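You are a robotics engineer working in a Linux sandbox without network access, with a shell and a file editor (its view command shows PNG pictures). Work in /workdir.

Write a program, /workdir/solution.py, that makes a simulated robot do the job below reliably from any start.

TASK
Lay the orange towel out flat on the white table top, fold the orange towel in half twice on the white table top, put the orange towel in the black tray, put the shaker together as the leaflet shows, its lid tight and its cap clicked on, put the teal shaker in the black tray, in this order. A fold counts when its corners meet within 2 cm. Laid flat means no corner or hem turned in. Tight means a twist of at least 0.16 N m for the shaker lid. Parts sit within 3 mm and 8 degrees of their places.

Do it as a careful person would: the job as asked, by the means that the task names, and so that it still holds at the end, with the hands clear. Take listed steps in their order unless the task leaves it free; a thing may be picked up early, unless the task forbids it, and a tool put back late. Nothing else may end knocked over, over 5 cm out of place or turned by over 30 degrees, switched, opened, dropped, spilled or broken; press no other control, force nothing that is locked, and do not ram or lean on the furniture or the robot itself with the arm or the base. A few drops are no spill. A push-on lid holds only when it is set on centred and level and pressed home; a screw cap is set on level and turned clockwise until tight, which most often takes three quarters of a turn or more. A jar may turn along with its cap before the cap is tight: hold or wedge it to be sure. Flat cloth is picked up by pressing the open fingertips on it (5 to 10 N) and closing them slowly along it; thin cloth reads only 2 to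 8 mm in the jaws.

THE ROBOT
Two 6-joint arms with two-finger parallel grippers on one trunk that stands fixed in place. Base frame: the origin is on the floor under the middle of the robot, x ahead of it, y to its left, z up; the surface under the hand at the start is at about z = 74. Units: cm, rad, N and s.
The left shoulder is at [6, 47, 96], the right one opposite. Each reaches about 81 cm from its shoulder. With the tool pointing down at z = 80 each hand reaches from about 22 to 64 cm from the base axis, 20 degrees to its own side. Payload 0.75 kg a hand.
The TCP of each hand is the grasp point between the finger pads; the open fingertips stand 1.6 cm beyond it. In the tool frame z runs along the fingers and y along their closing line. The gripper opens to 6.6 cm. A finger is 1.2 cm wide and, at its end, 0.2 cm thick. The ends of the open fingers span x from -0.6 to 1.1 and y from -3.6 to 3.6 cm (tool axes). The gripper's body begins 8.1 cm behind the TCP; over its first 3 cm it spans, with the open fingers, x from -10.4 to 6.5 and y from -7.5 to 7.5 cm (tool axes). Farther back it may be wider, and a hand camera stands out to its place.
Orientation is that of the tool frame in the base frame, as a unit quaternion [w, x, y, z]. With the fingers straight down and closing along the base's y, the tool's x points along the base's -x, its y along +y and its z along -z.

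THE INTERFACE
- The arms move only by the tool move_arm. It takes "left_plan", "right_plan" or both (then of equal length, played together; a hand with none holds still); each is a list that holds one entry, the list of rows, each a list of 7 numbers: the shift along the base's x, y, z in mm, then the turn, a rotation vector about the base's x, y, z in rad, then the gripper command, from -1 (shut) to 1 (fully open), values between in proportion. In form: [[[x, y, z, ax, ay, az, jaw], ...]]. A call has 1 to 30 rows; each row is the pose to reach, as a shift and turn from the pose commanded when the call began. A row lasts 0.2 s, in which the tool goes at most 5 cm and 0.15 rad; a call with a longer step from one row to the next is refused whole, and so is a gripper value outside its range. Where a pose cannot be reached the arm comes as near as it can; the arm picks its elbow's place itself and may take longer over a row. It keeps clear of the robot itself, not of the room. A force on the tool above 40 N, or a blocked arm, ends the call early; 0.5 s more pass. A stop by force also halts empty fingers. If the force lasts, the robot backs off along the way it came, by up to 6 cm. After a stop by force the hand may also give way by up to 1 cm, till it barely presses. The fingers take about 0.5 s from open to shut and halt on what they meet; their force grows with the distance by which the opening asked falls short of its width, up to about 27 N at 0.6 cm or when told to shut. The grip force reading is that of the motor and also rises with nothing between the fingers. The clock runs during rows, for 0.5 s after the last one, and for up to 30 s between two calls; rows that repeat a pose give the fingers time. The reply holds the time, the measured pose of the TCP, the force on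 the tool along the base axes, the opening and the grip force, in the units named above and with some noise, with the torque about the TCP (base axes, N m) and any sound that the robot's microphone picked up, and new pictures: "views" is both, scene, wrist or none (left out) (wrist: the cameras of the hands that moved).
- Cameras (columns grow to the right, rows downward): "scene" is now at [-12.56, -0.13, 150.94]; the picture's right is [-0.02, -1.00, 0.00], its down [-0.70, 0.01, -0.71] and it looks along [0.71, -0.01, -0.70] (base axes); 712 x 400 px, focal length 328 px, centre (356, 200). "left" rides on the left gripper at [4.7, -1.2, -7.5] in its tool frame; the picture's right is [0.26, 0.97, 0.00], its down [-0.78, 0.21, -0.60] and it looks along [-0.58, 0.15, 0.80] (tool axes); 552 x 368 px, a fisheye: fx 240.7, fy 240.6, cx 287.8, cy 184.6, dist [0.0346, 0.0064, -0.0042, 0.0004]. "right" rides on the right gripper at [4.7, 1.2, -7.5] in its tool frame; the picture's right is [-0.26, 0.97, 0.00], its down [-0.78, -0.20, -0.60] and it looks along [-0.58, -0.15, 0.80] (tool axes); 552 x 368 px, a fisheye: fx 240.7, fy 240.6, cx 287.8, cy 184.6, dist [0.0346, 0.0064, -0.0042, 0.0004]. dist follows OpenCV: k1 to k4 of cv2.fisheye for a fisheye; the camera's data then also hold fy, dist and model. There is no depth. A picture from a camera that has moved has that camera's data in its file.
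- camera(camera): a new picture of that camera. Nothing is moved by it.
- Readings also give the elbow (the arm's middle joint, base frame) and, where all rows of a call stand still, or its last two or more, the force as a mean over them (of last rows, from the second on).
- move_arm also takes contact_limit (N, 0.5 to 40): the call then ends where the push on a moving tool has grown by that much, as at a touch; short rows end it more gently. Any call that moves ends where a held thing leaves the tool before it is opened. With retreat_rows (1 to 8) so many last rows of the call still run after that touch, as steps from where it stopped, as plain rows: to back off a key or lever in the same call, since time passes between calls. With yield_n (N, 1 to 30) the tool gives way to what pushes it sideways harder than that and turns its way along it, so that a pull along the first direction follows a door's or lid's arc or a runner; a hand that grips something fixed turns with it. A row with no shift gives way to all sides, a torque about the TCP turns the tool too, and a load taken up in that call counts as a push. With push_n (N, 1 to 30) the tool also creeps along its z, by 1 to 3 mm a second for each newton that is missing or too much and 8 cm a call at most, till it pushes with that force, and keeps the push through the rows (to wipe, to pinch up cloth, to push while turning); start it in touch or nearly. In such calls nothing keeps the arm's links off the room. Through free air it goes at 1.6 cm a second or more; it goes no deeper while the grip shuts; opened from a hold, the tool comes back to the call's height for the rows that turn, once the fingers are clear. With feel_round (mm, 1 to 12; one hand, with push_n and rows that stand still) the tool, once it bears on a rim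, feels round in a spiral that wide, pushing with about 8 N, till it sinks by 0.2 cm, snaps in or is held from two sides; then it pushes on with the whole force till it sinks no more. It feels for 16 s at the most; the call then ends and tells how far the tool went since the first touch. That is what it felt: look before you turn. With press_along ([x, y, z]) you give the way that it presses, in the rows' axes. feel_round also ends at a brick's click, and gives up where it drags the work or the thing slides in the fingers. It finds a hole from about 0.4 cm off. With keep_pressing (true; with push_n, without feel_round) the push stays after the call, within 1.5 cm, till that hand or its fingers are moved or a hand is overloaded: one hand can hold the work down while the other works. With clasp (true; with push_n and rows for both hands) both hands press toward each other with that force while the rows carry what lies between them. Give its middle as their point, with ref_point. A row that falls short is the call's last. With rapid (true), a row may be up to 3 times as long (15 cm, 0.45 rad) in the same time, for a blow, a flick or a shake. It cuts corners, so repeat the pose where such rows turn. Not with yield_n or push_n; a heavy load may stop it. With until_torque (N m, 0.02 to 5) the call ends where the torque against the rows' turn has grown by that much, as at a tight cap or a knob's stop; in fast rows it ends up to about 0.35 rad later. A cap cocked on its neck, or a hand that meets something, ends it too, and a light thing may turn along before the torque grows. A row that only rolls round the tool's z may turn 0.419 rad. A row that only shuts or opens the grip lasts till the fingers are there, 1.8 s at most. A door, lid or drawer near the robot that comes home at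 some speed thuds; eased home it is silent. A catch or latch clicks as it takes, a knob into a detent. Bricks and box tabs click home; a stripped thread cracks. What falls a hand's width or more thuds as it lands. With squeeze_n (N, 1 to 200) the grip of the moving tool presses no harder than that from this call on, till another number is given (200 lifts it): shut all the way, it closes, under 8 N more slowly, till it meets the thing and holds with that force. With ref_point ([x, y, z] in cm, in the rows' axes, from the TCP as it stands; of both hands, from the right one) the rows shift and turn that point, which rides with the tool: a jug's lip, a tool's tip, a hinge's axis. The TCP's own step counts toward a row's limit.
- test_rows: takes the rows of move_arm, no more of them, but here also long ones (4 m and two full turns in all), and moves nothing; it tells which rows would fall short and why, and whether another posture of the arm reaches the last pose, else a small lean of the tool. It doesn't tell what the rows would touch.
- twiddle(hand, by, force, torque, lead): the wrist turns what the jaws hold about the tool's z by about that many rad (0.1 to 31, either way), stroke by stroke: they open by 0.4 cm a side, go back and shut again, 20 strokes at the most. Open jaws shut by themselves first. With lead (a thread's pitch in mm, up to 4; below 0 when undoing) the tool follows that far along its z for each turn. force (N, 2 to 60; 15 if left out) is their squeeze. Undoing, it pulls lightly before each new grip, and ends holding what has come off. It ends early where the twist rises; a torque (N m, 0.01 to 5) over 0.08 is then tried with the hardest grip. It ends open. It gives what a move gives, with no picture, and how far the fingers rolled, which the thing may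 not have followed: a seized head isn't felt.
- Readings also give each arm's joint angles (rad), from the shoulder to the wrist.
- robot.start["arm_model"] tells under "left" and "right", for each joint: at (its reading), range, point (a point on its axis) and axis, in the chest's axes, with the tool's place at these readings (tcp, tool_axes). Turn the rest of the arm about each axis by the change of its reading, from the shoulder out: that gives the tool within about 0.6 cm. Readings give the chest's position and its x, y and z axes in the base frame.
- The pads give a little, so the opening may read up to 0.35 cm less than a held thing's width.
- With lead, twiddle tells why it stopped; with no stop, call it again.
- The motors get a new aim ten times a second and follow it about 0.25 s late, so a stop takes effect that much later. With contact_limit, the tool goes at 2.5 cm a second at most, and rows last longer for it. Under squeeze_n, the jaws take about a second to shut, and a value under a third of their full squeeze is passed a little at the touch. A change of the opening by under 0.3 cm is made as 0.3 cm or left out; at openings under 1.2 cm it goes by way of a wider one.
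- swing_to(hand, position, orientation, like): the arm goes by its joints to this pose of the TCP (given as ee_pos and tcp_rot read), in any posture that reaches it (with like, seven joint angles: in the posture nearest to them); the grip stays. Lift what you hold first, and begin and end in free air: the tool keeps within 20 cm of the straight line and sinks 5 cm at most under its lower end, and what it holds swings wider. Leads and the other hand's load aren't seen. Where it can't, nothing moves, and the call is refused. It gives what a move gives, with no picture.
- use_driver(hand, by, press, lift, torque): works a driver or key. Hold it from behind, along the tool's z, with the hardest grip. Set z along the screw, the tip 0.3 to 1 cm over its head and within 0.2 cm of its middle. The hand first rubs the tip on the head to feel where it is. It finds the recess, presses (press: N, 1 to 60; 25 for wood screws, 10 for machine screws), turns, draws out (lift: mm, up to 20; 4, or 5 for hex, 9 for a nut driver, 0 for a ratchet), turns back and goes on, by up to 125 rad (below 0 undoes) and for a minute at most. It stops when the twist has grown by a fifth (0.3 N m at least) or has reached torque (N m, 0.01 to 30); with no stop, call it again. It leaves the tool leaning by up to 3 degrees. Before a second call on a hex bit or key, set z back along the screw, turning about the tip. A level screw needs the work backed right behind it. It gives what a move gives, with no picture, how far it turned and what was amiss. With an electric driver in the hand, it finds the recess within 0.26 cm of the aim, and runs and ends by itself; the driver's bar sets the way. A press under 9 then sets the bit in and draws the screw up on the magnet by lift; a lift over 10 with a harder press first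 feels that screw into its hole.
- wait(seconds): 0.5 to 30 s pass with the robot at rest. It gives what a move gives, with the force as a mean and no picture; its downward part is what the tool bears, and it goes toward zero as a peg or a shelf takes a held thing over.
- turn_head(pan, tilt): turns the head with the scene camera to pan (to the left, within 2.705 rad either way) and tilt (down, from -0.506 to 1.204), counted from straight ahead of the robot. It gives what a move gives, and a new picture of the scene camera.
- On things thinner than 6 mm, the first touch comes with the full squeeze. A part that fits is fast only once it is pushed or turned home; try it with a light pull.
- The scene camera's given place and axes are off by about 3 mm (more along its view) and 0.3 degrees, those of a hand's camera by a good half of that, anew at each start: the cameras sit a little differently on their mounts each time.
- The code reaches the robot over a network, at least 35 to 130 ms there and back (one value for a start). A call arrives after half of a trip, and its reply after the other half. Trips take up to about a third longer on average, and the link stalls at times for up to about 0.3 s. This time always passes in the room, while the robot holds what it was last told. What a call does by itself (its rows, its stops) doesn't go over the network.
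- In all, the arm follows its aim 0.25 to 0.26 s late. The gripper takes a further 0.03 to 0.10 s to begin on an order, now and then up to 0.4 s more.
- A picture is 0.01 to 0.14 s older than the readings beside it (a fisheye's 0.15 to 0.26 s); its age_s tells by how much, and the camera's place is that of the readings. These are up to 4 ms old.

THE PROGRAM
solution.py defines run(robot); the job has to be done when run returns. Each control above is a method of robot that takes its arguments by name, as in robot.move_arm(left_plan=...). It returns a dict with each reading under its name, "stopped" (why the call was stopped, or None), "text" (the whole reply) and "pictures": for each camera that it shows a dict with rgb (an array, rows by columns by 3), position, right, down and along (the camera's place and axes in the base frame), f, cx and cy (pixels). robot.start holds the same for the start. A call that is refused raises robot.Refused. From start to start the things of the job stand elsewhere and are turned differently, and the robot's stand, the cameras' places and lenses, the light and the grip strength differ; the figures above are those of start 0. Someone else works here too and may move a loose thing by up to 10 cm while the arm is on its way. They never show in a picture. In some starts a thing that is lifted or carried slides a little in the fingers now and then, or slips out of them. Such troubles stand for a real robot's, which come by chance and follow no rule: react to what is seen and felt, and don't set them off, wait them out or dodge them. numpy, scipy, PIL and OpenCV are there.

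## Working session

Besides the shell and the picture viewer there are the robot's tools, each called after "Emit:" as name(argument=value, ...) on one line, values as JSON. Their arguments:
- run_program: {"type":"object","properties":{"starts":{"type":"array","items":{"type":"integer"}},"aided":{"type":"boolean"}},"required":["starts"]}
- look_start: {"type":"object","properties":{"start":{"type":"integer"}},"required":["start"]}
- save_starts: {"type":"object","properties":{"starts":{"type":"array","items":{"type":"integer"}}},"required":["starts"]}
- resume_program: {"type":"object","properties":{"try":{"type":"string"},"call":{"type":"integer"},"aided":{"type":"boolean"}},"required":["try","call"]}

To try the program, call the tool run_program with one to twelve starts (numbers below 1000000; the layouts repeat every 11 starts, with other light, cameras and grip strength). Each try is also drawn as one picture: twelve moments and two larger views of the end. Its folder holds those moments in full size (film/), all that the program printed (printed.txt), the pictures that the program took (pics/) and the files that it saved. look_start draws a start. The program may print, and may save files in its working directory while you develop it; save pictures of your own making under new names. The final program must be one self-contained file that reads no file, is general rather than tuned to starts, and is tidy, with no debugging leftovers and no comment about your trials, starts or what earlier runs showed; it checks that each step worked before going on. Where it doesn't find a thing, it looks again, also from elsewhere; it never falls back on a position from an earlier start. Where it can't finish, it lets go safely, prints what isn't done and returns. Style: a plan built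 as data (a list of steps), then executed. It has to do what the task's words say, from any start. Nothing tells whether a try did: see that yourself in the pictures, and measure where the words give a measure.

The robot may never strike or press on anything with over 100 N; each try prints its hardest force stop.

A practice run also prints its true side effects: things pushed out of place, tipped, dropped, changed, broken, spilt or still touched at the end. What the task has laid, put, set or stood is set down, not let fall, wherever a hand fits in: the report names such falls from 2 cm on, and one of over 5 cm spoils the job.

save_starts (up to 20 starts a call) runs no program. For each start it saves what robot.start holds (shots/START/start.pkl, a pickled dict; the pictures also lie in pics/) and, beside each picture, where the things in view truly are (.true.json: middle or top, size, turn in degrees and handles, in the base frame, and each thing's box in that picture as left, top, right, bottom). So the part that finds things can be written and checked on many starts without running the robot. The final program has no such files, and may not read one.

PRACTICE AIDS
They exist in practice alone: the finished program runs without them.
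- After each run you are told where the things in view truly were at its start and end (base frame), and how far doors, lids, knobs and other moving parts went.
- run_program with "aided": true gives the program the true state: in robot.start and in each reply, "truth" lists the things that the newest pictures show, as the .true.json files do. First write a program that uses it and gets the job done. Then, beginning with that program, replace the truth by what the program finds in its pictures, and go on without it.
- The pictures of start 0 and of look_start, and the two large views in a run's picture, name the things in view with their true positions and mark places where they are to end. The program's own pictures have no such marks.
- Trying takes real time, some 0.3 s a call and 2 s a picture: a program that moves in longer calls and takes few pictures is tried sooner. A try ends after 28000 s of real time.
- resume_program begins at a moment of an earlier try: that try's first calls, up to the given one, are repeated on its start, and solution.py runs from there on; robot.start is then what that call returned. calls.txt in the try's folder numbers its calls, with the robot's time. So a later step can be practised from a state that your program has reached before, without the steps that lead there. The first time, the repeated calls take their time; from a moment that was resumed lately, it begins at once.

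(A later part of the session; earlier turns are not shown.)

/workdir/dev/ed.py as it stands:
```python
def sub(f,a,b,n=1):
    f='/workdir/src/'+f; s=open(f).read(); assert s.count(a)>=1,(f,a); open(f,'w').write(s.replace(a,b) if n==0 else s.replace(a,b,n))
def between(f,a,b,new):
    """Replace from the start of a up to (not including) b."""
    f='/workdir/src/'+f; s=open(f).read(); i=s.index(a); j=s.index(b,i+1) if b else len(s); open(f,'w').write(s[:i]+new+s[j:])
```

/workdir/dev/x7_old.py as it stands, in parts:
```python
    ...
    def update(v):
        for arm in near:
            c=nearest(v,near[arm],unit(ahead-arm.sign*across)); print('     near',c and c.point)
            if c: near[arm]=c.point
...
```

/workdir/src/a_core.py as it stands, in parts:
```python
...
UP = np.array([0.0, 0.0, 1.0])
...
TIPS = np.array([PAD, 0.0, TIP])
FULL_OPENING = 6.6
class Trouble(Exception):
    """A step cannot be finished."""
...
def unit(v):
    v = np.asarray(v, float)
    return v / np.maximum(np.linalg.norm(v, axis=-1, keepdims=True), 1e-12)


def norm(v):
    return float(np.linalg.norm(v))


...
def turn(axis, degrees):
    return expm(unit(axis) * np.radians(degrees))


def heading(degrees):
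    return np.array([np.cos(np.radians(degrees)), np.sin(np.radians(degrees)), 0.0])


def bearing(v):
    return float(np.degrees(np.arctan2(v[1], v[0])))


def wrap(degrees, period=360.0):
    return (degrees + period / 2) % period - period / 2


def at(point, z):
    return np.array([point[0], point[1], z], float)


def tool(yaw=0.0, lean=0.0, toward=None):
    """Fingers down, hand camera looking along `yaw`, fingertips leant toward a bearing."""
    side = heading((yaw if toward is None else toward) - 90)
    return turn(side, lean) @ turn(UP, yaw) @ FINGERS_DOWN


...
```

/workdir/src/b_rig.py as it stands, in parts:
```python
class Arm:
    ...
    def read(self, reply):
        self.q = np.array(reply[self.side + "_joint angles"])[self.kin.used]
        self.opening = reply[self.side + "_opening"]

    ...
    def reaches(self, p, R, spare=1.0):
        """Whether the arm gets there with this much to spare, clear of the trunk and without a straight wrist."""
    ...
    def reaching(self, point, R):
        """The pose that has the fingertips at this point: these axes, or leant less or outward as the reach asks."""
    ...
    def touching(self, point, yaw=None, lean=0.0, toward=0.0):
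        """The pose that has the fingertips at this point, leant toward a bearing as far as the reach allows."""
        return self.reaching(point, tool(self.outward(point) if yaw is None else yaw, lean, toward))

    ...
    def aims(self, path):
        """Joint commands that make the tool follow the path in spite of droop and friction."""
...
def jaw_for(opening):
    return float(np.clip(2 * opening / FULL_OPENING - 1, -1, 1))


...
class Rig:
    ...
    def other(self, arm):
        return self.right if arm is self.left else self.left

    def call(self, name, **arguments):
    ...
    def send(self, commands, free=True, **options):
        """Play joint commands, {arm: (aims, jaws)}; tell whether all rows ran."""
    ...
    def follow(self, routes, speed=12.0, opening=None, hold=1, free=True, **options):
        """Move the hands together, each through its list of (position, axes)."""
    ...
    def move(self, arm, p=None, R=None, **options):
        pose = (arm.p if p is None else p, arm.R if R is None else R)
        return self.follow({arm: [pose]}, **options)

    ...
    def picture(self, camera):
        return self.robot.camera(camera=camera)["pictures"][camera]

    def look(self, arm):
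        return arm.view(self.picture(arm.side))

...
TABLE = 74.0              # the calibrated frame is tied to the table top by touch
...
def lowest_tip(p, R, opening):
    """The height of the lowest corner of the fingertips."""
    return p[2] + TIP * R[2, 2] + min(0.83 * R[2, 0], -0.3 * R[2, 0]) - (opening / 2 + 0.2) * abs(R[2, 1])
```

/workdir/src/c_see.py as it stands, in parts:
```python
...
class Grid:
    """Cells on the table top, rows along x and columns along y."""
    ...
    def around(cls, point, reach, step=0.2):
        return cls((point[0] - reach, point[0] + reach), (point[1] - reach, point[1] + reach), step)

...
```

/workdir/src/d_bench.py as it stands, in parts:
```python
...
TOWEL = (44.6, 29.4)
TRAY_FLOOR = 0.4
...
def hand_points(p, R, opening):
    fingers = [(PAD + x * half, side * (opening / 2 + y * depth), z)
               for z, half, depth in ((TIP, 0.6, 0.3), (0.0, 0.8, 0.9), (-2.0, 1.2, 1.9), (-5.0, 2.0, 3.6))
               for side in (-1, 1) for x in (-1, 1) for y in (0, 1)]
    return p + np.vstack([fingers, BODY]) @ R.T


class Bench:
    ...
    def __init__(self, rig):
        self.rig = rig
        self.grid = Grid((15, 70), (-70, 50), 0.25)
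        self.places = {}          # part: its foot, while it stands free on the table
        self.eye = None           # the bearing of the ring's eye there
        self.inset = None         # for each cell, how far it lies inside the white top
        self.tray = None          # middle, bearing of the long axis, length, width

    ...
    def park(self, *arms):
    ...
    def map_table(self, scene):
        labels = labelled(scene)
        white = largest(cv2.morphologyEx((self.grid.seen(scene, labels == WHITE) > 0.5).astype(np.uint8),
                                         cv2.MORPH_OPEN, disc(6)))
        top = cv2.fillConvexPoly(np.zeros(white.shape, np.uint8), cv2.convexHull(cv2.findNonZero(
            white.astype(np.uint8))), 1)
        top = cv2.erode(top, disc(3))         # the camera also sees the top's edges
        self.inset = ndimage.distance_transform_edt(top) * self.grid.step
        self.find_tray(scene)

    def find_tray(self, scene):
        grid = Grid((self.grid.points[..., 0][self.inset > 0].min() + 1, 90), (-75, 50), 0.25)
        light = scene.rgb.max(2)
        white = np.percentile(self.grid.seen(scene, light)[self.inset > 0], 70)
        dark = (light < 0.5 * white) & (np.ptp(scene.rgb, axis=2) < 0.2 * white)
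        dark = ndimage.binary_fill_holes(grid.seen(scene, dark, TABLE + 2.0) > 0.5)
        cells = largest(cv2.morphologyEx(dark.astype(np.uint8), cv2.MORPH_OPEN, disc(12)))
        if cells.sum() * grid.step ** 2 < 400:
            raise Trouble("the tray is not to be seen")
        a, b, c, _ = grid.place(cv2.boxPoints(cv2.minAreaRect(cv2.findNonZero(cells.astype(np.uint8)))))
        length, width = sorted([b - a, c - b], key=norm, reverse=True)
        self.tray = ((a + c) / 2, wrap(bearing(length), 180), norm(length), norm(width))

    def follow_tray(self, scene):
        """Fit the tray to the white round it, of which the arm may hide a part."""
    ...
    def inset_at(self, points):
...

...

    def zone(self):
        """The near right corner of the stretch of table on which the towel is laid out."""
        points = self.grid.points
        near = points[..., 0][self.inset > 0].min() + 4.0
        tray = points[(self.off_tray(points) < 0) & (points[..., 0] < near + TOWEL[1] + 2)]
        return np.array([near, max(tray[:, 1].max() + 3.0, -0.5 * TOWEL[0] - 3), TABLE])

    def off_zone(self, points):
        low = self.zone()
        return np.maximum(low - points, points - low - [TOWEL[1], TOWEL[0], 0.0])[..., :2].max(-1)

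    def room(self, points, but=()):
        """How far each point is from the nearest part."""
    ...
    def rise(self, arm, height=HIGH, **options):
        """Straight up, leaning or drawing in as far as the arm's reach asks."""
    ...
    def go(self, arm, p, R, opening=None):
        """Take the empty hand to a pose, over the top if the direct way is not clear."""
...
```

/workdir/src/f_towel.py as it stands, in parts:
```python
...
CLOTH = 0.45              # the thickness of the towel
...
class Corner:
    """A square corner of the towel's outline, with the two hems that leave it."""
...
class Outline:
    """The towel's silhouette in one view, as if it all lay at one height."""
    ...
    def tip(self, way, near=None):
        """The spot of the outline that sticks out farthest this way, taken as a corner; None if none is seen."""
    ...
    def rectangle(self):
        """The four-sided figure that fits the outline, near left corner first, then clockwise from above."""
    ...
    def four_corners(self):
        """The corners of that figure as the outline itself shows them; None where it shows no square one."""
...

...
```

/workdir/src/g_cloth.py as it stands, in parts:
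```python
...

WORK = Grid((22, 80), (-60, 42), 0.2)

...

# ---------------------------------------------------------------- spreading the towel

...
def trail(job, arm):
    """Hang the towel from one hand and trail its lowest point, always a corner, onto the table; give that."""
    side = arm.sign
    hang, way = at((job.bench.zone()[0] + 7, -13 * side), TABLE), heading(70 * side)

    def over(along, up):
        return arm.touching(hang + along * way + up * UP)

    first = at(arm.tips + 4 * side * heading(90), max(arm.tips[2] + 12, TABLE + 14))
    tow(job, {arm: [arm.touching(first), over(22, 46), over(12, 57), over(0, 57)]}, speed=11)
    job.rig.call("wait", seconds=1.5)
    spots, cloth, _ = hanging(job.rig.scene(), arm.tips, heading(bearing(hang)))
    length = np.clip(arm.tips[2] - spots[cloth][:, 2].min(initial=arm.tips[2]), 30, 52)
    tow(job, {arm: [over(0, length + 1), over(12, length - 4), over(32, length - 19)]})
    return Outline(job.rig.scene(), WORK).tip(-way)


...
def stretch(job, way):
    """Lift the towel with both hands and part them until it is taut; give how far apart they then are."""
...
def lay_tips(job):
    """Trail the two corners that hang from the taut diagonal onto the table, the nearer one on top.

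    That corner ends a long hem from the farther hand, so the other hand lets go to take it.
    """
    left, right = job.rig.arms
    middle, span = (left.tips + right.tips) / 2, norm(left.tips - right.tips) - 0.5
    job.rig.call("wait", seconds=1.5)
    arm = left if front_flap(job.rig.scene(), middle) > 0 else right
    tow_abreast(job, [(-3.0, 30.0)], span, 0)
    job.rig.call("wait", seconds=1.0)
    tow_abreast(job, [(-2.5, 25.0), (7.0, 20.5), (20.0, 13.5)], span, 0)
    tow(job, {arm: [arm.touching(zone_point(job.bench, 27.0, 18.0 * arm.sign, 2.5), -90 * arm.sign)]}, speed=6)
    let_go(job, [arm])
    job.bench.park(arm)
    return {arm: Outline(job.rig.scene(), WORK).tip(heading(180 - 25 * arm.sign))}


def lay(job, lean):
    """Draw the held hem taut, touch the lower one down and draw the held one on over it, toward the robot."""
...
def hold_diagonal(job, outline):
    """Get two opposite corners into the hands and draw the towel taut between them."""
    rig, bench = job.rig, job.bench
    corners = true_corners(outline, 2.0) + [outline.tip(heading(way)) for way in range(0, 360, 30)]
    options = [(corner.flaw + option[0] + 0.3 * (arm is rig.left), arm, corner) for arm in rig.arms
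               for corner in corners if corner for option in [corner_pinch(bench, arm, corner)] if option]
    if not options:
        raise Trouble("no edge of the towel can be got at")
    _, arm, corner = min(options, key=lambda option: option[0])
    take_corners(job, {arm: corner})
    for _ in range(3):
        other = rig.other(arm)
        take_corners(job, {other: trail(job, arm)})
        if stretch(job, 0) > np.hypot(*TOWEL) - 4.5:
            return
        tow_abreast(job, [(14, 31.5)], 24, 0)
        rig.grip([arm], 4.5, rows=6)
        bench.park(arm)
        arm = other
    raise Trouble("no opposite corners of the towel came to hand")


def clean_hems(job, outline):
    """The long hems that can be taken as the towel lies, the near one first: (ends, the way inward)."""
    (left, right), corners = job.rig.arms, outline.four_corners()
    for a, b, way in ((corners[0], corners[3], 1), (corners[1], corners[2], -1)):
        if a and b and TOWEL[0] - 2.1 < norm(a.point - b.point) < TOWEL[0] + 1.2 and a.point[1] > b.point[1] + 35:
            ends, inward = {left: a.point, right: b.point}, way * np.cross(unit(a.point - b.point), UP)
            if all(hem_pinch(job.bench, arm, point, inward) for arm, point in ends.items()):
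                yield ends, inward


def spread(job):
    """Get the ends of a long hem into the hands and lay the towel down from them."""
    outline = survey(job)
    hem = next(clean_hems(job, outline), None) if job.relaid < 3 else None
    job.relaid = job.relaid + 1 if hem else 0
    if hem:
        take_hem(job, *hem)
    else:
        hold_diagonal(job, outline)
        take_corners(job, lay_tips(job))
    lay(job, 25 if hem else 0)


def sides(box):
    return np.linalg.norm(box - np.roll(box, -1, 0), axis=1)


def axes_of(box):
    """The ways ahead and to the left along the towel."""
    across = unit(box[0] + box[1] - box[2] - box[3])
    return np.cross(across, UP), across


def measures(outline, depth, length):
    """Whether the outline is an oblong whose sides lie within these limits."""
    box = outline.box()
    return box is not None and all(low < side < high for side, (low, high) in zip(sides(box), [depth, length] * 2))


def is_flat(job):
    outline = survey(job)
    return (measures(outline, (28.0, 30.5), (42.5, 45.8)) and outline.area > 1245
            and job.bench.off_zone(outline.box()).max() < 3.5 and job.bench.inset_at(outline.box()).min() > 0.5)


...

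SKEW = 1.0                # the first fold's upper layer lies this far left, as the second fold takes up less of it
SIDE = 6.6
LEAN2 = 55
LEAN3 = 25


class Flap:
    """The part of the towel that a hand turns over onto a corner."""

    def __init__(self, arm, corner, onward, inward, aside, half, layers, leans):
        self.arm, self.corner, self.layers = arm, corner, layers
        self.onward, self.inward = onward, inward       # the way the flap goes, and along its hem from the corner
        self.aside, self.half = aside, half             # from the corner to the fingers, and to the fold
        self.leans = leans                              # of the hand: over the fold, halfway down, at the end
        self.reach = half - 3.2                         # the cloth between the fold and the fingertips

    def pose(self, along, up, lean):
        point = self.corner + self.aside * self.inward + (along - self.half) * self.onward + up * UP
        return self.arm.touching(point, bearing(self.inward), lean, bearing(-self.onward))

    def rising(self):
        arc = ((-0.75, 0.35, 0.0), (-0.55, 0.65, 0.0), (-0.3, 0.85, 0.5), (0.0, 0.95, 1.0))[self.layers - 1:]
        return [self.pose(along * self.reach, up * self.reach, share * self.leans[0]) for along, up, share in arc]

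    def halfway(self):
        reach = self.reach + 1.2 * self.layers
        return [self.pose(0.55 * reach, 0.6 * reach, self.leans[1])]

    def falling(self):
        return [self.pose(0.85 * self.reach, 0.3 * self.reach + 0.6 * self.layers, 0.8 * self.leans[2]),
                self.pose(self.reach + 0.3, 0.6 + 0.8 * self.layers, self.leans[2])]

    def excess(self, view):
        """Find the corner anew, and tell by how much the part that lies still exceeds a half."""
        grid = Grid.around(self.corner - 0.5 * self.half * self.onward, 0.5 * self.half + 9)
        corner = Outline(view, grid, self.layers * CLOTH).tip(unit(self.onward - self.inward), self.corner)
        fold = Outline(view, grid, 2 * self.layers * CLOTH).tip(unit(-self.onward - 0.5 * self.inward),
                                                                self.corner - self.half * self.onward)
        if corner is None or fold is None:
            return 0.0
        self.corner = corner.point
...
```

```bash
cd /workdir; cat > tmp/e1.py <<'EOF'
exec(open('/workdir/dev/ed.py').read())
G='/workdir/src/g_cloth.py'
s=open(G).read()
a=s.index('WORK = Grid((22, 80)'); b=s.index('# ---------------------------------------------------------------- spreading the towel')
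s=s[:a]+'''# layers: the opening from which they are pinched at an edge, and the hand's roll at first and at last
EDGE_PINCHES = {1: (3.6, 8.0, 8.0), 2: (4.8, 10.0, 18.0), 4: (6.2, 15.0, 30.0)}


class Pinch:
    """How a hand takes hold of cloth: where its fingertips meet, and from which opening.

    At an edge one finger rests on the cloth. The hand shifts by `pin` as it closes, so that this
    finger stays put, and it rolls, so that the other one sweeps along the table and under all layers.
    """

    def __init__(self, spot, R, opening, pin, rolls=(0.0, 0.0), layers=1):
        self.spot, self.R, self.opening, self.pin, self.rolls, self.layers = spot, R, opening, pin, rolls, layers

    def pose(self, up=0.0, share=0.0):
        """The hand with its fingertips so far above what they touch, and closed by this share."""
        opening = (1 - share) * self.opening
        R = turn(np.cross(self.pin, UP), np.interp(share, (0, 0.6), self.rolls)) @ self.R
        p = self.spot - (1 - share) * self.pin - R @ TIPS
        stack = max(0.8 * CLOTH * (self.layers - 1) - opening * abs(R[2, 1]), 0.0)
        return p + (TABLE + stack + up - lowest_tip(p, R, opening)) * UP, R

    def fits(self, bench, arm):
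        if not all(arm.reaches(*self.pose(up, share), 0.6) for up, share in ((-0.6, 0.0), (-0.6, 1.0), (7.0, 0.0))):
            return False
        points = hand_points(*self.pose(), self.opening)
        off_tray = bench.off_tray(points[points[:, 2] < TABLE + 4])
        return bench.room(points).min() > 0.5 and (off_tray.min() > 0.2 or off_tray.max() < -1.5)


def corner_pinches(bench, arm, corner):
    """The ways for this hand to take the corner, each with its cost; the hand keeps off the leaflet at the back."""
    outward, zone = arm.outward(corner.point), bench.zone()
    for off in range(-180, 180, 15) if norm((corner.point - arm.kin.shoulder)[:2]) < 72 else ():
        yaw = bearing(corner.inward) + off
        swing = abs(wrap(yaw - outward))
        closing = heading(yaw + 90) * np.sign(heading(yaw + 90) @ corner.inward)
        edgewise = min(1.0, 1.42 * closing @ corner.inward)
        for lean in range(0, 37 if swing < 40 else 13, 4) if swing < 150 else ():
            pinch = Pinch(corner.point + (1.8 + 0.7 * edgewise) * corner.inward,
                          tool(yaw, lean, yaw + 180 * (swing > 90)), 5.5 - 1.9 * edgewise, 1.2 * edgewise * closing)
            points = hand_points(*pinch.pose(), pinch.opening) - zone
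            overhang = max((points[:, 0] - 0.3 * points[:, 2]).max() - TOWEL[1] - 2.5, 0)
            yield (0.01 * lean + 0.001 * (swing + abs(off)) + 0.3 * (off % 45 > 0) + 0.3 * edgewise + 0.1 * overhang,
                   pinch)


def corner_pinch(bench, arm, corner):
    """The best way for this hand to take the corner; None if there is none."""
    options = sorted(corner_pinches(bench, arm, corner), key=lambda option: option[0])
    return next((pinch for _, pinch in options if pinch.fits(bench, arm)), None)


def edge_pinch(bench, arm, edge, inward, along, layers=1, rolling=(1.0, 0.5, 0.0)):
    """A pinch across the edge at this spot, the hand leant `along` it as the reach asks; None if there is none."""
    opening, *rolls = EDGE_PINCHES[layers]
    pinches = (Pinch(edge + (0.81 * opening - 0.9) * inward, tool(bearing(along), lean), opening, 0.31 * opening * inward,
                     share * np.array(rolls), layers) for share in rolling for lean in range(0, 31, 3))
    return next((pinch for pinch in pinches if pinch.fits(bench, arm)), None)


def hem_pinch(bench, arm, corner, inward, **options):
    """A pinch across the long hem, just beside this hand's corner of it; None if there is none."""
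    along = np.cross(UP, inward) * -arm.sign * np.sign(inward[0])
    return edge_pinch(bench, arm, corner.point + ASIDE * along, inward, along, **options)


def has_cloth(arm):
    return 0.1 < arm.opening < 3.0


def pinch_up(job, pinches):
    """Press the open fingertips on the cloth, close them slowly and lift."""
    rig = job.rig
    for arm, pinch in pinches.items():
        rig.move(arm, *pinch.pose(1.5), opening=pinch.opening)
    rig.follow({arm: [pinch.pose(1.5)] for arm, pinch in pinches.items()})
    rig.follow({arm: [pinch.pose(-0.6)] for arm, pinch in pinches.items()}, speed=2, free=False)
    for _ in range(3):
        shut = min(1 - arm.opening / pinch.opening for arm, pinch in pinches.items())
        shares = np.minimum(1, np.arange(max(shut, 0) + 0.1, 1.25, 0.1))
        if rig.send({arm: (arm.aims([(*pinch.pose(-0.6, share), None) for share in shares]),
                           [jaw_for(pinch.opening * (1 - share)) for share in shares])
                     for arm, pinch in pinches.items()}, free=False, squeeze_n=200):
            break
    rig.follow({arm: [(arm.p + 2.5 * UP, arm.R)] for arm in pinches}, speed=5)


def take(job, corners, pinch_at, layers=1):
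    """Pinch the towel at these corners, {arm: corner}, aiming anew from close by; give the corners as seen there.

    A hand that misses tries again.
    """
    def pinches(outlines):
        options = {arm: corners[arm] and pinch_at(arm, corners[arm], outline) for arm, outline in outlines.items()}
        if not all(options.values()):
            raise Trouble("a corner of the towel cannot be got at")
        return options

    corners, empty = dict(corners), list(corners)
    for _ in range(3):
        for arm, pinch in pinches(dict.fromkeys(empty)).items():
            job.bench.go(arm, *pinch.pose(6.0), opening=FULL_OPENING)
        outlines = {arm: Outline(job.bench, job.rig.look(arm), Grid.around(corners[arm].point, 12), layers * CLOTH)
                    for arm in empty}
        corners.update({arm: outline.tip(-corners[arm].inward, corners[arm].point) for arm, outline in outlines.items()})
        pinch_up(job, pinches(outlines))
        for arm in empty:
            job.twists[arm] = wrap(bearing(-arm.R[:, 0]) - bearing(corners[arm].inward))
        empty = [arm for arm in empty if not has_cloth(arm)]
        if not empty:
            return corners
    raise Trouble("a corner of the towel was missed")


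def take_corners(job, corners):
    take(job, corners, lambda arm, corner, _: corner_pinch(job.bench, arm, corner))


def take_hem(job, corners, inward, **options):
    corners = take(job, corners, lambda arm, corner, _: hem_pinch(job.bench, arm, corner, inward, **options))
    job.twists = {arm: -45 * arm.sign for arm in corners}
    return corners


def let_go(job, arms, opening=4.5, onward=np.zeros(3), rows=6):
    """Open slowly, the lower finger keeping its height, then slip out from under the hem and rise."""
    shares = np.arange(1, rows + 1) / rows
    job.rig.send({arm: (arm.aims([(arm.p + share * (opening / 2 * abs(arm.R[2, 1]) * UP + 0.5 * onward), arm.R, None)
                                  for share in shares]), [jaw_for(share * opening) for share in shares])
                  for arm in arms})
    job.rig.follow({arm: [arm.reaching(arm.tips + out * onward + up * UP, arm.R) for out, up in ((2.0, 1), (2.5, 6))]
                    for arm in arms}, speed=4)


def tow(job, routes, speed=8.0):
    """Move hands that hold cloth."""
    if not job.rig.follow(routes, speed=speed) or not all(has_cloth(arm) for arm in routes):
        raise Trouble("the towel slipped from the fingers")


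def survey(job, height=CLOTH):
    """The towel's outline with the free hands out of the picture."""
    job.bench.park()
    return Outline(job.bench, job.rig.scene(), WORK, height)


'''+s[b:]
s=s.replace('return Outline(job.rig.scene(), WORK).tip(-way)','return Outline(job.bench, job.rig.scene()).tip(-way)')
s=s.replace('''    job.bench.park(arm)
    return {arm: Outline(job.rig.scene(), WORK).tip(heading(180 - 25 * arm.sign))}''','''    return {arm: survey(job).tip(heading(180 - 25 * arm.sign))}''')
s=s.replace('''    options = [(corner.flaw + option[0] + 0.3 * (arm is rig.left), arm, corner) for arm in rig.arms
               for corner in corners if corner for option in [corner_pinch(bench, arm, corner)] if option]
    if not options:
        raise Trouble("no edge of the towel can be got at")
    _, arm, corner = min(options, key=lambda option: option[0])
''','''    options = sorted(((corner.flaw + cost + 0.3 * (arm is rig.left), arm, corner, pinch) for arm in rig.arms
                      for corner in corners if corner for cost, pinch in corner_pinches(bench, arm, corner)),
                     key=lambda option: option[0])
    arm, corner = next(((arm, corner) for _, arm, corner, pinch in options if pinch.fits(bench, arm)), (None, None))
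    if arm is None:
        raise Trouble("no edge of the towel can be got at")
''')
a=s.index('def clean_hems'); b=s.index('def sides(box)')
s=s[:a]+'''def clean_hems(job, outline):
    """The long hems that can be taken as the towel lies, the near one first: (corners, the way inward)."""
    corners = outline.four_corners()
    for a, b, way in ((corners[0], corners[3], 1), (corners[1], corners[2], -1)):
        if a and b and TOWEL[0] - 2.1 < norm(a.point - b.point) < TOWEL[0] + 1.2 and a.point[1] > b.point[1] + 35:
            ends, inward = dict(zip(job.rig.arms, (a, b))), way * np.cross(unit(a.point - b.point), UP)
            if all(hem_pinch(job.bench, arm, corner, inward) for arm, corner in ends.items()):
                yield ends, inward


def spread(job):
    """Get the ends of a long hem into the hands and lay the towel down from them."""
    outline, relaid = survey(job), job.relaid
    box, hem = outline.rectangle(), next(clean_hems(job, outline), None)
    job.relaid += 1
    if relaid < 3 and hem and outline.area > 900:
        take_hem(job, *hem)
    elif relaid < 1 and measures(box, (13.0, 19.0), (41.0, 48.0)):       # folded once: upright hands take the upper layer
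        take_hem(job, dict(zip(job.rig.arms, corners_of(box)[::3])), axes_of(box)[0], rolling=[0.0])
    else:
        job.relaid = 0
        hold_diagonal(job, outline)
        take_corners(job, lay_tips(job))
    lay(job, 25 if job.relaid else 0)


def corners_of(box):
    return [Corner(point, unit([box[k - 1] - point, box[k - 3] - point]), 0.0) for k, point in enumerate(box)]


'''+s[b:]
s=s.replace('''def measures(outline, depth, length):
    """Whether the outline is an oblong whose sides lie within these limits."""
    box = outline.box()
''','''def measures(box, depth, length):
    """Whether there is an oblong, and its sides lie within these limits."""
''')
s=s.replace('''    return (measures(outline, (28.0, 30.5), (42.5, 45.8)) and outline.area > 1245
            and job.bench.off_zone(outline.box()).max() < 3.5 and job.bench.inset_at(outline.box()).min() > 0.5)''',
'''    box = outline.box()
    return (measures(box, (28.0, 30.5), (42.9, 45.8)) and outline.area > 1250
            and job.bench.off_zone(box).max() < 3.5 and job.bench.inset_at(box).min() > 0.5)''')
a=s.index('SKEW = 1.0')
s=s[:a]+'''SKEW = 1.0                # the first fold's upper layer lies this far left, as the second fold takes up less of it
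ASIDE = 1.5
SIDE = 6.6
LEANS1, END1, OPEN1, ROWS1, OUT1 = (0, 14, 28), 1.4, 3.5, 6, 1.0
LEANS2, END2, OPEN2 = (55, 55, 18), 2.2, 4.0
LEAN3 = 25


class Flap:
    """The part of the towel that a hand turns over onto a corner."""

    def __init__(self, arm, corner, onward, inward, aside, half, layers, leans):
        self.arm, self.corner, self.layers = arm, corner, layers
        self.onward, self.inward = onward, inward       # the way the flap goes, and along its hem from the corner
        self.aside, self.half = aside, half             # from the corner to the fingers, and to the fold
        self.leans = leans                              # of the hand: over the fold, halfway down, at the end
        self.radius = half - 6.2 + 0.4 * layers         # from the fold to the fingertips, too short at first

    def pose(self, along, up, lean):
        point = self.corner + self.aside * self.inward + (along - self.half) * self.onward + up * UP
        return self.arm.touching(point, bearing(self.inward), lean, bearing(-self.onward))

    def swung(self, angle, lean, more=0.0):
        return self.pose(*(self.radius + more) * heading(angle)[:2], lean)

    def rising(self):
        arc = ((155, 0.0), (130, 0.0), (110, 0.5), (90, 1.0))[self.layers - 1:]
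        return [self.swung(angle, share * self.leans[0], 0.8) for angle, share in arc]

    def halfway(self):
        return [self.swung(48, self.leans[1])]

    def falling(self):
        slack = 1.4 * self.layers - 1.1
        return [self.swung(24, (self.leans[1] + self.leans[2]) / 2 if self.layers == 1 else 0.8 * self.leans[2]),
                self.pose(self.radius + slack, (END1, END2)[self.layers - 1], self.leans[2])]

    def excess(self, bench, view):
        """Find the corner anew, and tell by how much the part that lies still exceeds a half."""
        grid = Grid.around(self.corner - 0.5 * self.half * self.onward, 0.5 * self.half + 9)
        corner = Outline(bench, view, grid, self.layers * CLOTH).tip(unit(self.onward - self.inward), self.corner)
        fold = Outline(bench, view, grid, 2 * self.layers * CLOTH).tip(unit(-self.onward - 0.5 * self.inward),
                                                                       self.corner - self.half * self.onward)
        if corner is None or fold is None:
            return 0.0
        self.corner = corner.point
        return (corner.point - fold.point) @ self.onward - self.half


def turn_over(job, flaps, view_for):
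    """Lift the flaps over, roll the fold on until it halves the towel, and lay them down."""
    tow(job, {flap.arm: flap.rising() for flap in flaps}, speed=6)
    for flap in flaps:
        flap.excess(job.bench, view_for(flap.arm))
    for _ in range(7):
        tow(job, {flap.arm: flap.halfway() for flap in flaps}, speed=5)
        excesses = np.array([flap.excess(job.bench, view_for(flap.arm)) for flap in flaps])
        if excesses.min() < -0.8:
            for flap, excess in zip(flaps, excesses):
                flap.radius += min(excess, 0.0)
            tow(job, {flap.arm: [flap.swung(angle, share * flap.leans[0], 1.0)
                                 for angle, share in ((90, 1.0), (125, 0.5), (90, 1.0))] for flap in flaps}, speed=6)
        elif excesses.max() > 0.45:
            for flap, excess in zip(flaps, excesses):
                flap.radius += np.clip(1.2 * excess, 0.5, 1.5) * (excess > 0.45)
        else:
            break
    tow(job, {flap.arm: flap.falling() for flap in flaps}, speed=5)


def seen_box(job, layers):
    outline = survey(job, layers * CLOTH)
    box = outline.box() if layers == 1 else outline.rectangle()
    if box is None:
        raise Trouble("the towel's corners are not to be made out")
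    return box


def fold_lengthwise(job):
    """Both hands take the far corners and lay them on the near ones."""
    rig, box = job.rig, seen_box(job, 1)
    ahead, across = axes_of(box)
    job.relaid = 0
    taken = take_hem(job, dict(zip(rig.arms, corners_of(box)[1:3])), -ahead)
    outline, flaps = Outline(job.bench, rig.scene()), []
    for arm, point in zip(rig.arms, box[::3]):
        corner, inward = outline.tip(unit(arm.sign * across - ahead), point), -arm.sign * across
        aside = (arm.tips - taken[arm].point) @ inward - arm.sign * SKEW
        flaps.append(Flap(arm, corner.point if corner else point, -ahead, inward, aside, 14.5, 1, LEANS1))
    turn_over(job, flaps, rig.look)
    let_go(job, rig.arms, OPEN1, -OUT1 * ahead, ROWS1)


def is_strip(job):
    return measures(survey(job, 2 * CLOTH).rectangle(), (13.4, 15.3), (42.5, 46.3))


def take_end(job, corner, ahead, inward, side, layers):
    """Pinch all layers of an end of the folded towel, so far from its near corner; give that corner as seen there."""
    def pinch_at(arm, corner, outline):
        middle = corner.point + side * ahead
        edge = outline and outline.edge(middle, -inward)
        return edge_pinch(job.bench, arm, middle if edge is None else edge, inward, ahead, layers)

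    arm = job.rig.right
    corner = take(job, {arm: corner}, pinch_at, layers)[arm]
    if arm.opening < 0.19 * layers:
        raise Trouble("not all layers of the towel came to hand")
    return corner


def fold_crosswise(job):
    """The right hand takes the strip's end, draws the other end well within its reach, and lays the one on the other."""
    rig, arm, box = job.rig, job.rig.right, seen_box(job, 2)
    ahead, across = axes_of(box)
    taken = take_end(job, corners_of(box)[3], ahead, across, SIDE, 2)
    start, aside = at(arm.tips, TABLE), (arm.tips - taken.point) @ ahead - 0.3
    drag = box[0][1] - max(job.bench.tray_edge() + 24.0, -7.0)
    tow(job, {arm: [arm.touching(start - back * across + up * UP, bearing(ahead))
                    for back, up in ((1, 6), (7, 10), (drag - 4.5, 12))]}, speed=6)
    corner = Outline(job.bench, rig.scene(), WORK, 2 * CLOTH).tip(unit(across - ahead), box[0] - drag * across)
    if corner is None:
        raise Trouble("the left end of the towel is not to be seen")
    turn_over(job, [Flap(arm, corner.point, across, ahead, aside, 22.0, 2, LEANS2)], lambda _: rig.scene())
    let_go(job, [arm], OPEN2, across)


def is_folded(job):
    return measures(survey(job, 3 * CLOTH).rectangle(), (13.4, 16.3), (20.5, 23.5))


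def stow_towel(job):
    """Lift the folded towel by its open end, which keeps the layers together, and lay it in the near half of the tray."""
    rig, bench, arm, box = job.rig, job.bench, job.rig.right, seen_box(job, 3)
    bench.follow_tray(rig.scene())
    ahead, across = axes_of(box)
    take_end(job, corners_of(box)[0], ahead, -across, 6.3, 4)
    start = at(arm.tips, TABLE)
    tow(job, {arm: [arm.touching(start - over * across + up * UP, bearing(ahead))
                    for over, up in ((1.5, 8), (7, 17), (14, 26))]}, speed=6)

    def over_tray(places, speed):
        middle, along, length, _ = bench.tray
        end = middle - (length / 2 - 7.0) * heading(along)
        tow(job, {arm: [arm.touching(end + out * heading(along) + up * UP, along + 90, lean, along)
                        for out, up, lean in places]}, speed)

    bench.follow_tray(rig.scene())
    over_tray([(22, 26, 0)], 8)
    rig.call("wait", seconds=1.5)
    over_tray([(22, 22, 0), (15, 17.5, 10), (6, 9, 25), (0, 2.6, LEAN3)], 6)
    let_go(job, [arm], 4.5, -0.7 * heading(bench.tray[1]))


def towel_in_tray(job):
    job.bench.park()
    scene = job.rig.scene()
    job.bench.follow_tray(scene)
    outline = Outline(job.bench, scene, WORK, TRAY_FLOOR + 3 * CLOTH)
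    return 270 < outline.area < 420 and job.bench.off_tray(outline.points).max() < 0
'''
open(G,'w').write(s)
D='/workdir/src/d_bench.py'
between(D,'    def zone(self):','    def off_zone','''    def tray_edge(self):
        """How far left the tray reaches beside the stretch of table on which the towel is laid out."""
        middle, along, length, width = self.tray
        shares = np.linspace(-0.5, 0.5, 70)
        points = middle + shares[:, None, None] * length * heading(along) + shares[:, None] * width * heading(along + 90)
        return points[points[..., 0] < self.near + TOWEL[1] + 2][:, 1].max(initial=-99.0)

    def zone(self):
        """The near right corner of that stretch."""
        return np.array([self.near, max(self.tray_edge() + 3.0, -0.5 * TOWEL[0] - 3), TABLE])

''')
sub(D,'''        self.inset = ndimage.distance_transform_edt(top) * self.grid.step
''','''        self.inset = ndimage.distance_transform_edt(top) * self.grid.step
        self.near = self.grid.points[..., 0][self.inset > 0].min() + 4.0
''')
sub(D,'grid = Grid((self.grid.points[..., 0][self.inset > 0].min() + 1, 90), (-75, 50), 0.25)','grid = Grid((self.near - 3, 90), (-75, 50), 0.25)')
sub(D,'''        self.tray = None          # middle''','''        self.near = None          # the x from which the towel is laid out
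        self.tray = None          # middle''')
EOF
cat dev/ed.py; python3 tmp/e1.py; grep -n "def zone" -B10 -A10 src/d_bench.py; sed -n 60,231p src/c_see.py
```

```text
def sub(f,a,b,n=1):
    f='/workdir/src/'+f; s=open(f).read(); assert s.count(a)>=1,(f,a); open(f,'w').write(s.replace(a,b) if n==0 else s.replace(a,b,n))
def between(f,a,b,new):
    """Replace from the start of a up to (not including) b."""
    f='/workdir/src/'+f; s=open(f).read(); i=s.index(a); j=s.index(b,i+1) if b else len(s); open(f,'w').write(s[:i]+new+s[j:])
129-    def at_hand(self, points):
130-        """Whether these points lie on the bare table, within the left hand's reach."""
131-        reach = np.linalg.norm((points - self.rig.left.kin.shoulder)[..., :2], axis=-1)
132-        return (self.inset_at(points) > 0) & (self.off_tray(points) > -1) & (reach < 68)
133-
134-    def off_tray(self, points):
135-        middle, along, length, width = self.tray
136-        own = abs((points - middle) @ turn(UP, along))
137-        return np.maximum(own[..., 0] - length / 2, own[..., 1] - width / 2)
138-
139:    def zone(self):
140-        """The near right corner of the stretch of table on which the towel is laid out."""
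141-        points = self.grid.points
142-        near = points[..., 0][self.inset > 0].min() + 4.0
143-        tray = points[(self.off_tray(points) < 0) & (points[..., 0] < near + TOWEL[1] + 2)]
144-        return np.array([near, max(tray[:, 1].max() + 3.0, -0.5 * TOWEL[0] - 3), TABLE])
145-
146-    def off_zone(self, points):
147-        low = self.zone()
148-        return np.maximum(low - points, points - low - [TOWEL[1], TOWEL[0], 0.0])[..., :2].max(-1)
149-

class Part:
    """A part of the shaker: a solid of revolution, given by (radius, height) from its foot."""

    CIRCLE = np.array([heading(a) for a in range(0, 360, 9)])

    def __init__(self, name, colour, profile, width, tips, hole=0.0):
        self.name, self.colour, self.hole = name, colour, hole
        self.width, self.tips = width, tips       # where it is gripped: how wide, and how far up
        self.profile = np.array(profile, float)
        self.radius, self.height = self.profile.max(0)
        self.extent = self.radius + (2.4 if hole else 0.0)      # the ring has an eye on its side

    def outlines(self, view, foot, axes, profile):
        circles = profile[:, :1, None] * self.CIRCLE + profile[:, 1:, None] * UP
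        return view.project(foot + circles @ axes.T)

    def mask(self, view, foot, axes, corner, size, zoom, grow=0.0):
        def in_crop(profile):
            return (self.outlines(view, foot, axes, profile) - corner + 0.5) * zoom - 0.5

        middle = np.array([0.0, self.height / 2])
        profile = self.profile + grow * np.sign(self.profile - middle) * [1, 0.7]
        image = paint(np.zeros((size[1] * zoom, size[0] * zoom), np.uint8), in_crop(profile))
        if self.hole and not grow:
            ends = in_crop(np.array([(self.hole, 0.0), (self.hole, self.height)]))
            image[paint(0 * image, ends[[0, 0]]) & paint(0 * image, ends[[1, 1]]) > 0] = 0
        return image

    def evidence(self, view):
        """+1 where the part's colour is seen, -1 where it surely is not, 0 where it may be hidden."""
        vote = np.zeros(8, np.float32)
        vote[[WHITE, ORANGE] if self.colour == TEAL else [WHITE, GREY, WIRE, ORANGE]] = -1
        vote[self.colour] = 1
        return vote[labelled(view)]

    def crop(self, view, foot, axes, margin):
        outline = self.outlines(view, foot, axes, self.profile).reshape(-1, 2)
        pad = 2 + margin * view.focal[0] / norm(foot + self.height * axes[:, 2] - view.p)
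        corner = np.clip(outline.min(0) - pad, 0, view.rgb.shape[1::-1]).astype(int)
        size = np.clip(outline.max(0) + pad, 0, view.rgb.shape[1::-1]).astype(int) - corner
        if size.min() < 3:
            return None
        return corner, size, self.evidence(view)[corner[1]:corner[1] + size[1], corner[0]:corner[0] + size[0]]

    def fit(self, view, foot, axes=np.eye(3), free=np.eye(6)[:2], reach=1.0, fine=0.02):
        """Shift and tilt the part along the `free` twists until its outline covers its colour."""
        crop = self.crop(view, foot, axes, reach + 0.3)
        if crop is None:
            return foot, axes
        corner, size, evidence = crop
        zoom = int(np.clip(260 // size.max(), 2, 6))
        evidence = cv2.resize(evidence, None, fx=zoom, fy=zoom)

        def pose(x):
            twist = x @ free
            return foot + twist[:3], expm(twist[3:]) @ axes

        def cover(x):
            return cv2.sumElems(evidence * self.mask(view, *pose(x), corner, size, zoom))[0]

        x, step = np.zeros(len(free)), reach / 2
        best = cover(x)
        ways = [s * w for w in np.eye(len(free)) for s in (1, -1)]
        while step > fine:
            trials = [x + step * way for way in ways if abs(x + step * way).max() <= reach]
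            covers = [cover(trial) for trial in trials]
            if max(covers) > best:
                x, best = trials[int(np.argmax(covers))], max(covers)
            else:
                step /= 2
        return pose(x)

    def match(self, view, foot, axes=np.eye(3)):
        """How well the part explains the picture there (1 at best), and how much of it is in sight."""
        crop = self.crop(view, foot, axes, 1.2)
        if crop is None:
            return 0.0, 0.0
        corner, size, evidence = crop
        evidence = cv2.resize(evidence, None, fx=2, fy=2, interpolation=cv2.INTER_NEAREST)
        inside = self.mask(view, foot, axes, corner, size, 2) > 0
        around = (self.mask(view, foot, axes, corner, size, 2, grow=0.9) > 0) & ~inside
        hits, misses = (evidence[inside] > 0).sum(), (evidence[inside] < 0).sum()
        whole = cv2.contourArea(cv2.convexHull(
            self.outlines(view, foot, axes, self.profile).reshape(-1, 2).astype(np.float32)))
        shown = cv2.contourArea(cv2.convexHull(np.argwhere(inside))) / 4 / whole if inside.any() else 0.0
        return (hits / max(hits + misses + (evidence[around] > 0).sum(), 1),
                min(shown, 1.0) * (hits + misses) / max(inside.sum(), 1))

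    def likely(self, views, grid, allowed):
        """A few places on the table where the views show a patch of the part's colour and size."""
        radius, level = self.profile[np.argmax(self.profile[:, 0] + 0.1 * self.profile[:, 1])]
        level = min(level, self.height - 0.4)
        span = np.arange(-int((radius + 2) / grid.step), int((radius + 2) / grid.step) + 1) * grid.step
        r = np.hypot(span[:, None], span)
        inside = (r < radius + 0.05) & (r > self.hole - 0.15)
        around = (r < self.hole - 0.9) | (r > radius + 0.9) & (r < radius + 2)
        kernel = inside / inside.sum() - 0.8 * around / around.sum()
        score = sum(cv2.filter2D(grid.seen(view, np.maximum(self.evidence(view), 0), TABLE + level), -1, kernel)
                    for view in views) * allowed
        peaks = np.argwhere((score == ndimage.maximum_filter(score, int(3 / grid.step))) & (score > 0.12))
        return [grid.points[i, j] for i, j in sorted(peaks, key=lambda k: -score[tuple(k)])[:4]]

    def clearness(self, view, foot):
        match, sight = self.match(view, foot)
        return match * sight ** 2 / norm(view.p - foot)

    def find(self, views, grid, allowed):
        """Where the part stands on the table, or None."""
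        found = []
        for foot in self.likely(views, grid, allowed):
            best = max(views, key=lambda view: self.clearness(view, foot))
            foot = self.fit(best, foot, reach=2.0 if self.height > 5 else 1.0)[0]
            matches, sights = np.array([self.match(view, foot) for view in views]).T
            weights = sights ** 2 / np.array([norm(view.p - foot) for view in views])
            if sights.max() > 0.55:
                found.append((matches @ weights / weights.sum(), foot))
        score, foot = max(found, key=lambda f: f[0], default=(0.0, None))
        self.score = score
        return foot if score > 0.44 else None


class Grid:
    """Cells on the table top, rows along x and columns along y."""

    def __init__(self, xs, ys, step):
        self.step = step
        self.points = np.stack(np.meshgrid(np.arange(*xs, step), np.arange(*ys, step), TABLE, indexing="ij"),
                               -1)[:, :, 0]

    @classmethod
    def around(cls, point, reach, step=0.2):
        return cls((point[0] - reach, point[0] + reach), (point[1] - reach, point[1] + reach), step)

    def seen(self, view, image, z=TABLE):
        return view.sample(image.astype(np.float32), view.project(self.points + (z - TABLE) * UP))

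    def place(self, cells):
        """The table points of (column, row) pairs, as OpenCV lists them."""
        cells = np.asarray(cells, float)
        return self.points[0, 0] + self.step * np.stack([cells[..., 1], cells[..., 0], 0 * cells[..., 0]], -1)

    def value(self, image, points):
        cells = np.round((np.asarray(points)[..., :2] - self.points[0, 0, :2]) / self.step).astype(int)
        cells = np.clip(cells, 0, np.array(image.shape) - 1)
        return image[cells[..., 0], cells[..., 1]]


def ring_eye(view, foot):
    """The bearing of the ring's eye from its middle."""
    yellow = (labelled(view) == YELLOW).astype(np.float32)
    bearings = np.arange(-180, 180, 1.5)
    eyes = foot + 0.4 * UP + np.array([4.1 * heading(b) + 1.05 * Part.CIRCLE for b in bearings])
    cover = view.sample(yellow, view.project(eyes)).mean(1)
    return float(bearings[np.argmax(ndimage.gaussian_filter1d(cover, 2.0, mode="wrap"))])


def largest(mask):
    count, parts, stats, _ = cv2.connectedComponentsWithStats(mask.astype(np.uint8), connectivity=4)
    return parts == 1 + np.argmax(stats[1:, cv2.CC_STAT_AREA]) if count > 1 else mask > 1


BOTTLE = Part("bottle", TEAL, [(2.6, 0), (2.85, 0.4), (2.85, 6), (2.85, 12.6), (2.56, 12.7), (2.56, 15)],
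              width=5.04, tips=13.1)
BALL = Part("ball", WIRE, [(0.8, 0), (1.6, 0.8), (1.9, 1.8), (1.6, 2.8), (0.8, 3.6)], width=3.7, tips=1.1)
RING = Part("ring", YELLOW, [(2.95, 0), (2.95, 0.8)], width=5.9, tips=0.12, hole=2.68)
STRAINER = Part("strainer", YELLOW, [(2.1, 0), (2.1, 0.8), (2.55, 0.8), (2.55, 1.0), (0.55, 1.0), (0.55, 2.2)],
                width=1.1, tips=1.1)
LID = Part("lid", BLACK, [(2.96, 0), (2.92, 2.0), (2.5, 2.8), (1.8, 3.35), (1.05, 3.65), (1.05, 4.7)],
           width=2.1, tips=3.75)
CAP = Part("cap", YELLOW, [(1.42, 0), (1.42, 1.6)], width=2.85, tips=0.45)
PARTS = (BOTTLE, BALL, RING, STRAINER, LID, CAP)Traceback (most recent call last):
  File "/workdir/tmp/e1.py", line 375, in <module>
    between(D,'    def zone(self):','    def off_zone','''    def tray_edge(self):
    ~~~~~~~^^^^^^^^^^^^^^^^^^^^^^^^^^^^^^^^^^^^^^^^^^^^^^^^^^^^^^^^^^^^^^^^^^^^^^^
            """How far left the tray reaches beside the stretch of table on which the towel is laid out."""
            ^^^^^^^^^^^^^^^^^^^^^^^^^^^^^^^^^^^^^^^^^^^^^^^^^^^^^^^^^^^^^^^^^^^^^^^^^^^^^^^^^^^^^^^^^^^^^^^
    ...<8 lines>...
    
    
    ''')
    ^^^^
  File "<string>", line 5, in between
FileNotFoundError: [Errno 2] No such file or directory: '/workdir/src//workdir/src/d_bench.py'
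```

```bash
cd /workdir; python3 - <<'EOF'
s=open('tmp/e1.py').read()
exec(open('/workdir/dev/ed.py').read())
exec(s[s.index("D='/workdir"):].replace("/workdir/src/d_bench.py","d_bench.py"))
EOF
cat dev/dry.py; ls runs/046_start11 runs/046_start13; ls runs/046_start13/v | tr '\n' ' ' | cut -c1-3000
```

```text
# kinematic dry run of solution.py: catches reach errors and typos in open-loop experiments
import runpy,pickle,os,numpy as np,copy
os.makedirs('/workdir/tmp/dry',exist_ok=True); os.chdir('/workdir/tmp/dry')
g=runpy.run_path('/workdir/solution.py'); G=g['run'].__globals__
import json
start=pickle.load(open('/workdir/shots/4/start.pkl','rb')); start['truth']=json.load(open('/workdir/shots/0/pics/000_scene.true.json'))['things']
rigs=[]
old=G['Rig'].send
def send(self,commands,free=True,**o):
    for arm,(aims,jaws) in commands.items():
        arm.aim=aims[-1]; arm.jaw=jaws[-1]; arm.q=arm.aim-arm.sag(arm.aim)
    self.reply=start; return True
G['Rig'].send=send
G['Rig'].call=lambda self,name,**k: start
class R:
    Refused=ValueError
    def camera(s,camera): return start
R.start=start
g['run'](R()); print('dry ok')
runs/046_start11:
calls.txt
ck_calibrate.pkl
ck_fold_lengthwise.pkl
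ck_make_room.pkl
ck_spread.pkl
film
film.png
log.txt
pics
printed.txt
solution.py
trace.txt
v

runs/046_start13:
calls.txt
ck_ball.pkl
ck_calibrate.pkl
ck_cap.pkl
ck_fold_crosswise.pkl
ck_fold_lengthwise.pkl
ck_lid.pkl
ck_make_room.pkl
ck_ring.pkl
ck_screw_lid.pkl
ck_spread.pkl
ck_stand_bottle.pkl
ck_stow_towel.pkl
ck_strainer.pkl
film
film.png
log.txt
pics
printed.txt
solution.py
trace.txt
v
001_calibrate_scene.pkl 001_calibrate_scene.png 002_left_c63.pkl 002_left_c63.png 003_left_c68.pkl 003_left_c68.png 004_left_c82.pkl 004_left_c82.png 005_left_c85.pkl 005_left_c85.png 006_left_c90.pkl 006_left_c90.png 007_left_c106.pkl 007_left_c106.png 008_left_c109.pkl 008_left_c109.png 009_left_c112.pkl 009_left_c112.png 010_left_c124.pkl 010_left_c124.png 011_make_room_scene.pkl 011_make_room_scene.png 012_scene_c128.pkl 012_scene_c128.png 013_right_c130.pkl 013_right_c130.png 014_pinch_up_scene.pkl 014_pinch_up_scene.png 015_scene_c140.pkl 015_scene_c140.png 016_scene_c143.pkl 016_scene_c143.png 017_trail_scene.pkl 017_trail_scene.png 018_left_c146.pkl 018_left_c146.png 019_pinch_up_scene.pkl 019_pinch_up_scene.png 020_stretch_scene.pkl 020_stretch_scene.png 021_scene_c169.pkl 021_scene_c169.png 022_before_let_go_scene.pkl 022_before_let_go_scene.png 023_let_go_scene.pkl 023_let_go_scene.png 024_scene_c180.pkl 024_scene_c180.png 025_lay_tips_scene.pkl 025_lay_tips_scene.png 026_left_c183.pkl 026_left_c183.png 027_pinch_up_scene.pkl 027_pinch_up_scene.png 028_stretch_scene.pkl 028_stretch_scene.png 029_before_let_go_scene.pkl 029_before_let_go_scene.png 030_let_go_scene.pkl 030_let_go_scene.png 031_scene_c207.pkl 031_scene_c207.png 032_spread_scene.pkl 032_spread_scene.png 033_scene_c209.pkl 033_scene_c209.png 034_left_c211.pkl 034_left_c211.png 035_pinch_up_scene.pkl 035_pinch_up_scene.png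 036_scene_c222.pkl 036_scene_c222.png 037_scene_c225.pkl 037_scene_c225.png 038_trail_scene.pkl 038_trail_scene.png 039_right_c228.pkl 039_right_c228.png 040_pinch_up_scene.pkl 040_pinch_up_scene.png 041_stretch_scene.pkl 041_stretch_scene.png 042_scene_c251.pkl 042_scene_c251.png 043_before_let_go_scene.pkl 043_before_let_go_scene.png 044_let_go_scene.pkl 044_let_go_scene.png 045_scene_c262.pkl 045_scene_c262.png 046_lay_tips_scene.pkl 046_lay_tips_scene.png 047_right_c265.pkl 047_right_c265.png 048_pinch_up_scene.pkl 048_pinch_up_scene.png 049_stretch_scene.pkl 049_stretch_scene.png 050_before_let_go_scene.pkl 050_before_let_go_scene.png 051_let_go_scene.pkl 051_let_go_scene.png 052_scene_c291.pkl 052_scene_c291.png 053_spread_scene.pkl 053_spread_scene.png 054_scene_c293.pkl 054_scene_c293.png 055_left_c296.pkl 055_left_c296.png 056_right_c297.pkl 056_right_c297.png 057_pinch_up_scene.pkl 057_pinch_up_scene.png 058_stretch_scene.pkl 058_stretch_scene.png 059_before_let_go_scene.pkl 059_before_let_go_scene.png 060_let_go_scene.pkl 060_let_go_scene.png 061_scene_c323.pkl 061_scene_c323.png 062_spread_scene.pkl 062_spread_scene.png 063_scene_c325.pkl 063_scene_c325.png 064_left_c328.pkl 064_left_c328.png 065_right_c329.pkl 065_right_c329.png 066_pinch_up_scene.pkl 066_pinch_up_scene.png 067_before_let_go_scene.pkl 067_before_let_go_scene.png 068_let_go_scene.pkl 068_let_go_scene.png 069_scene_c344.pkl 069_scene_c344.png 070_spread_scene.pkl 070_spread_scene.png 071_scene_c346.pkl 071_scene_c346.png 072_left_c349.pkl 072_left_c349.png 073_right_c350.pkl 073
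```

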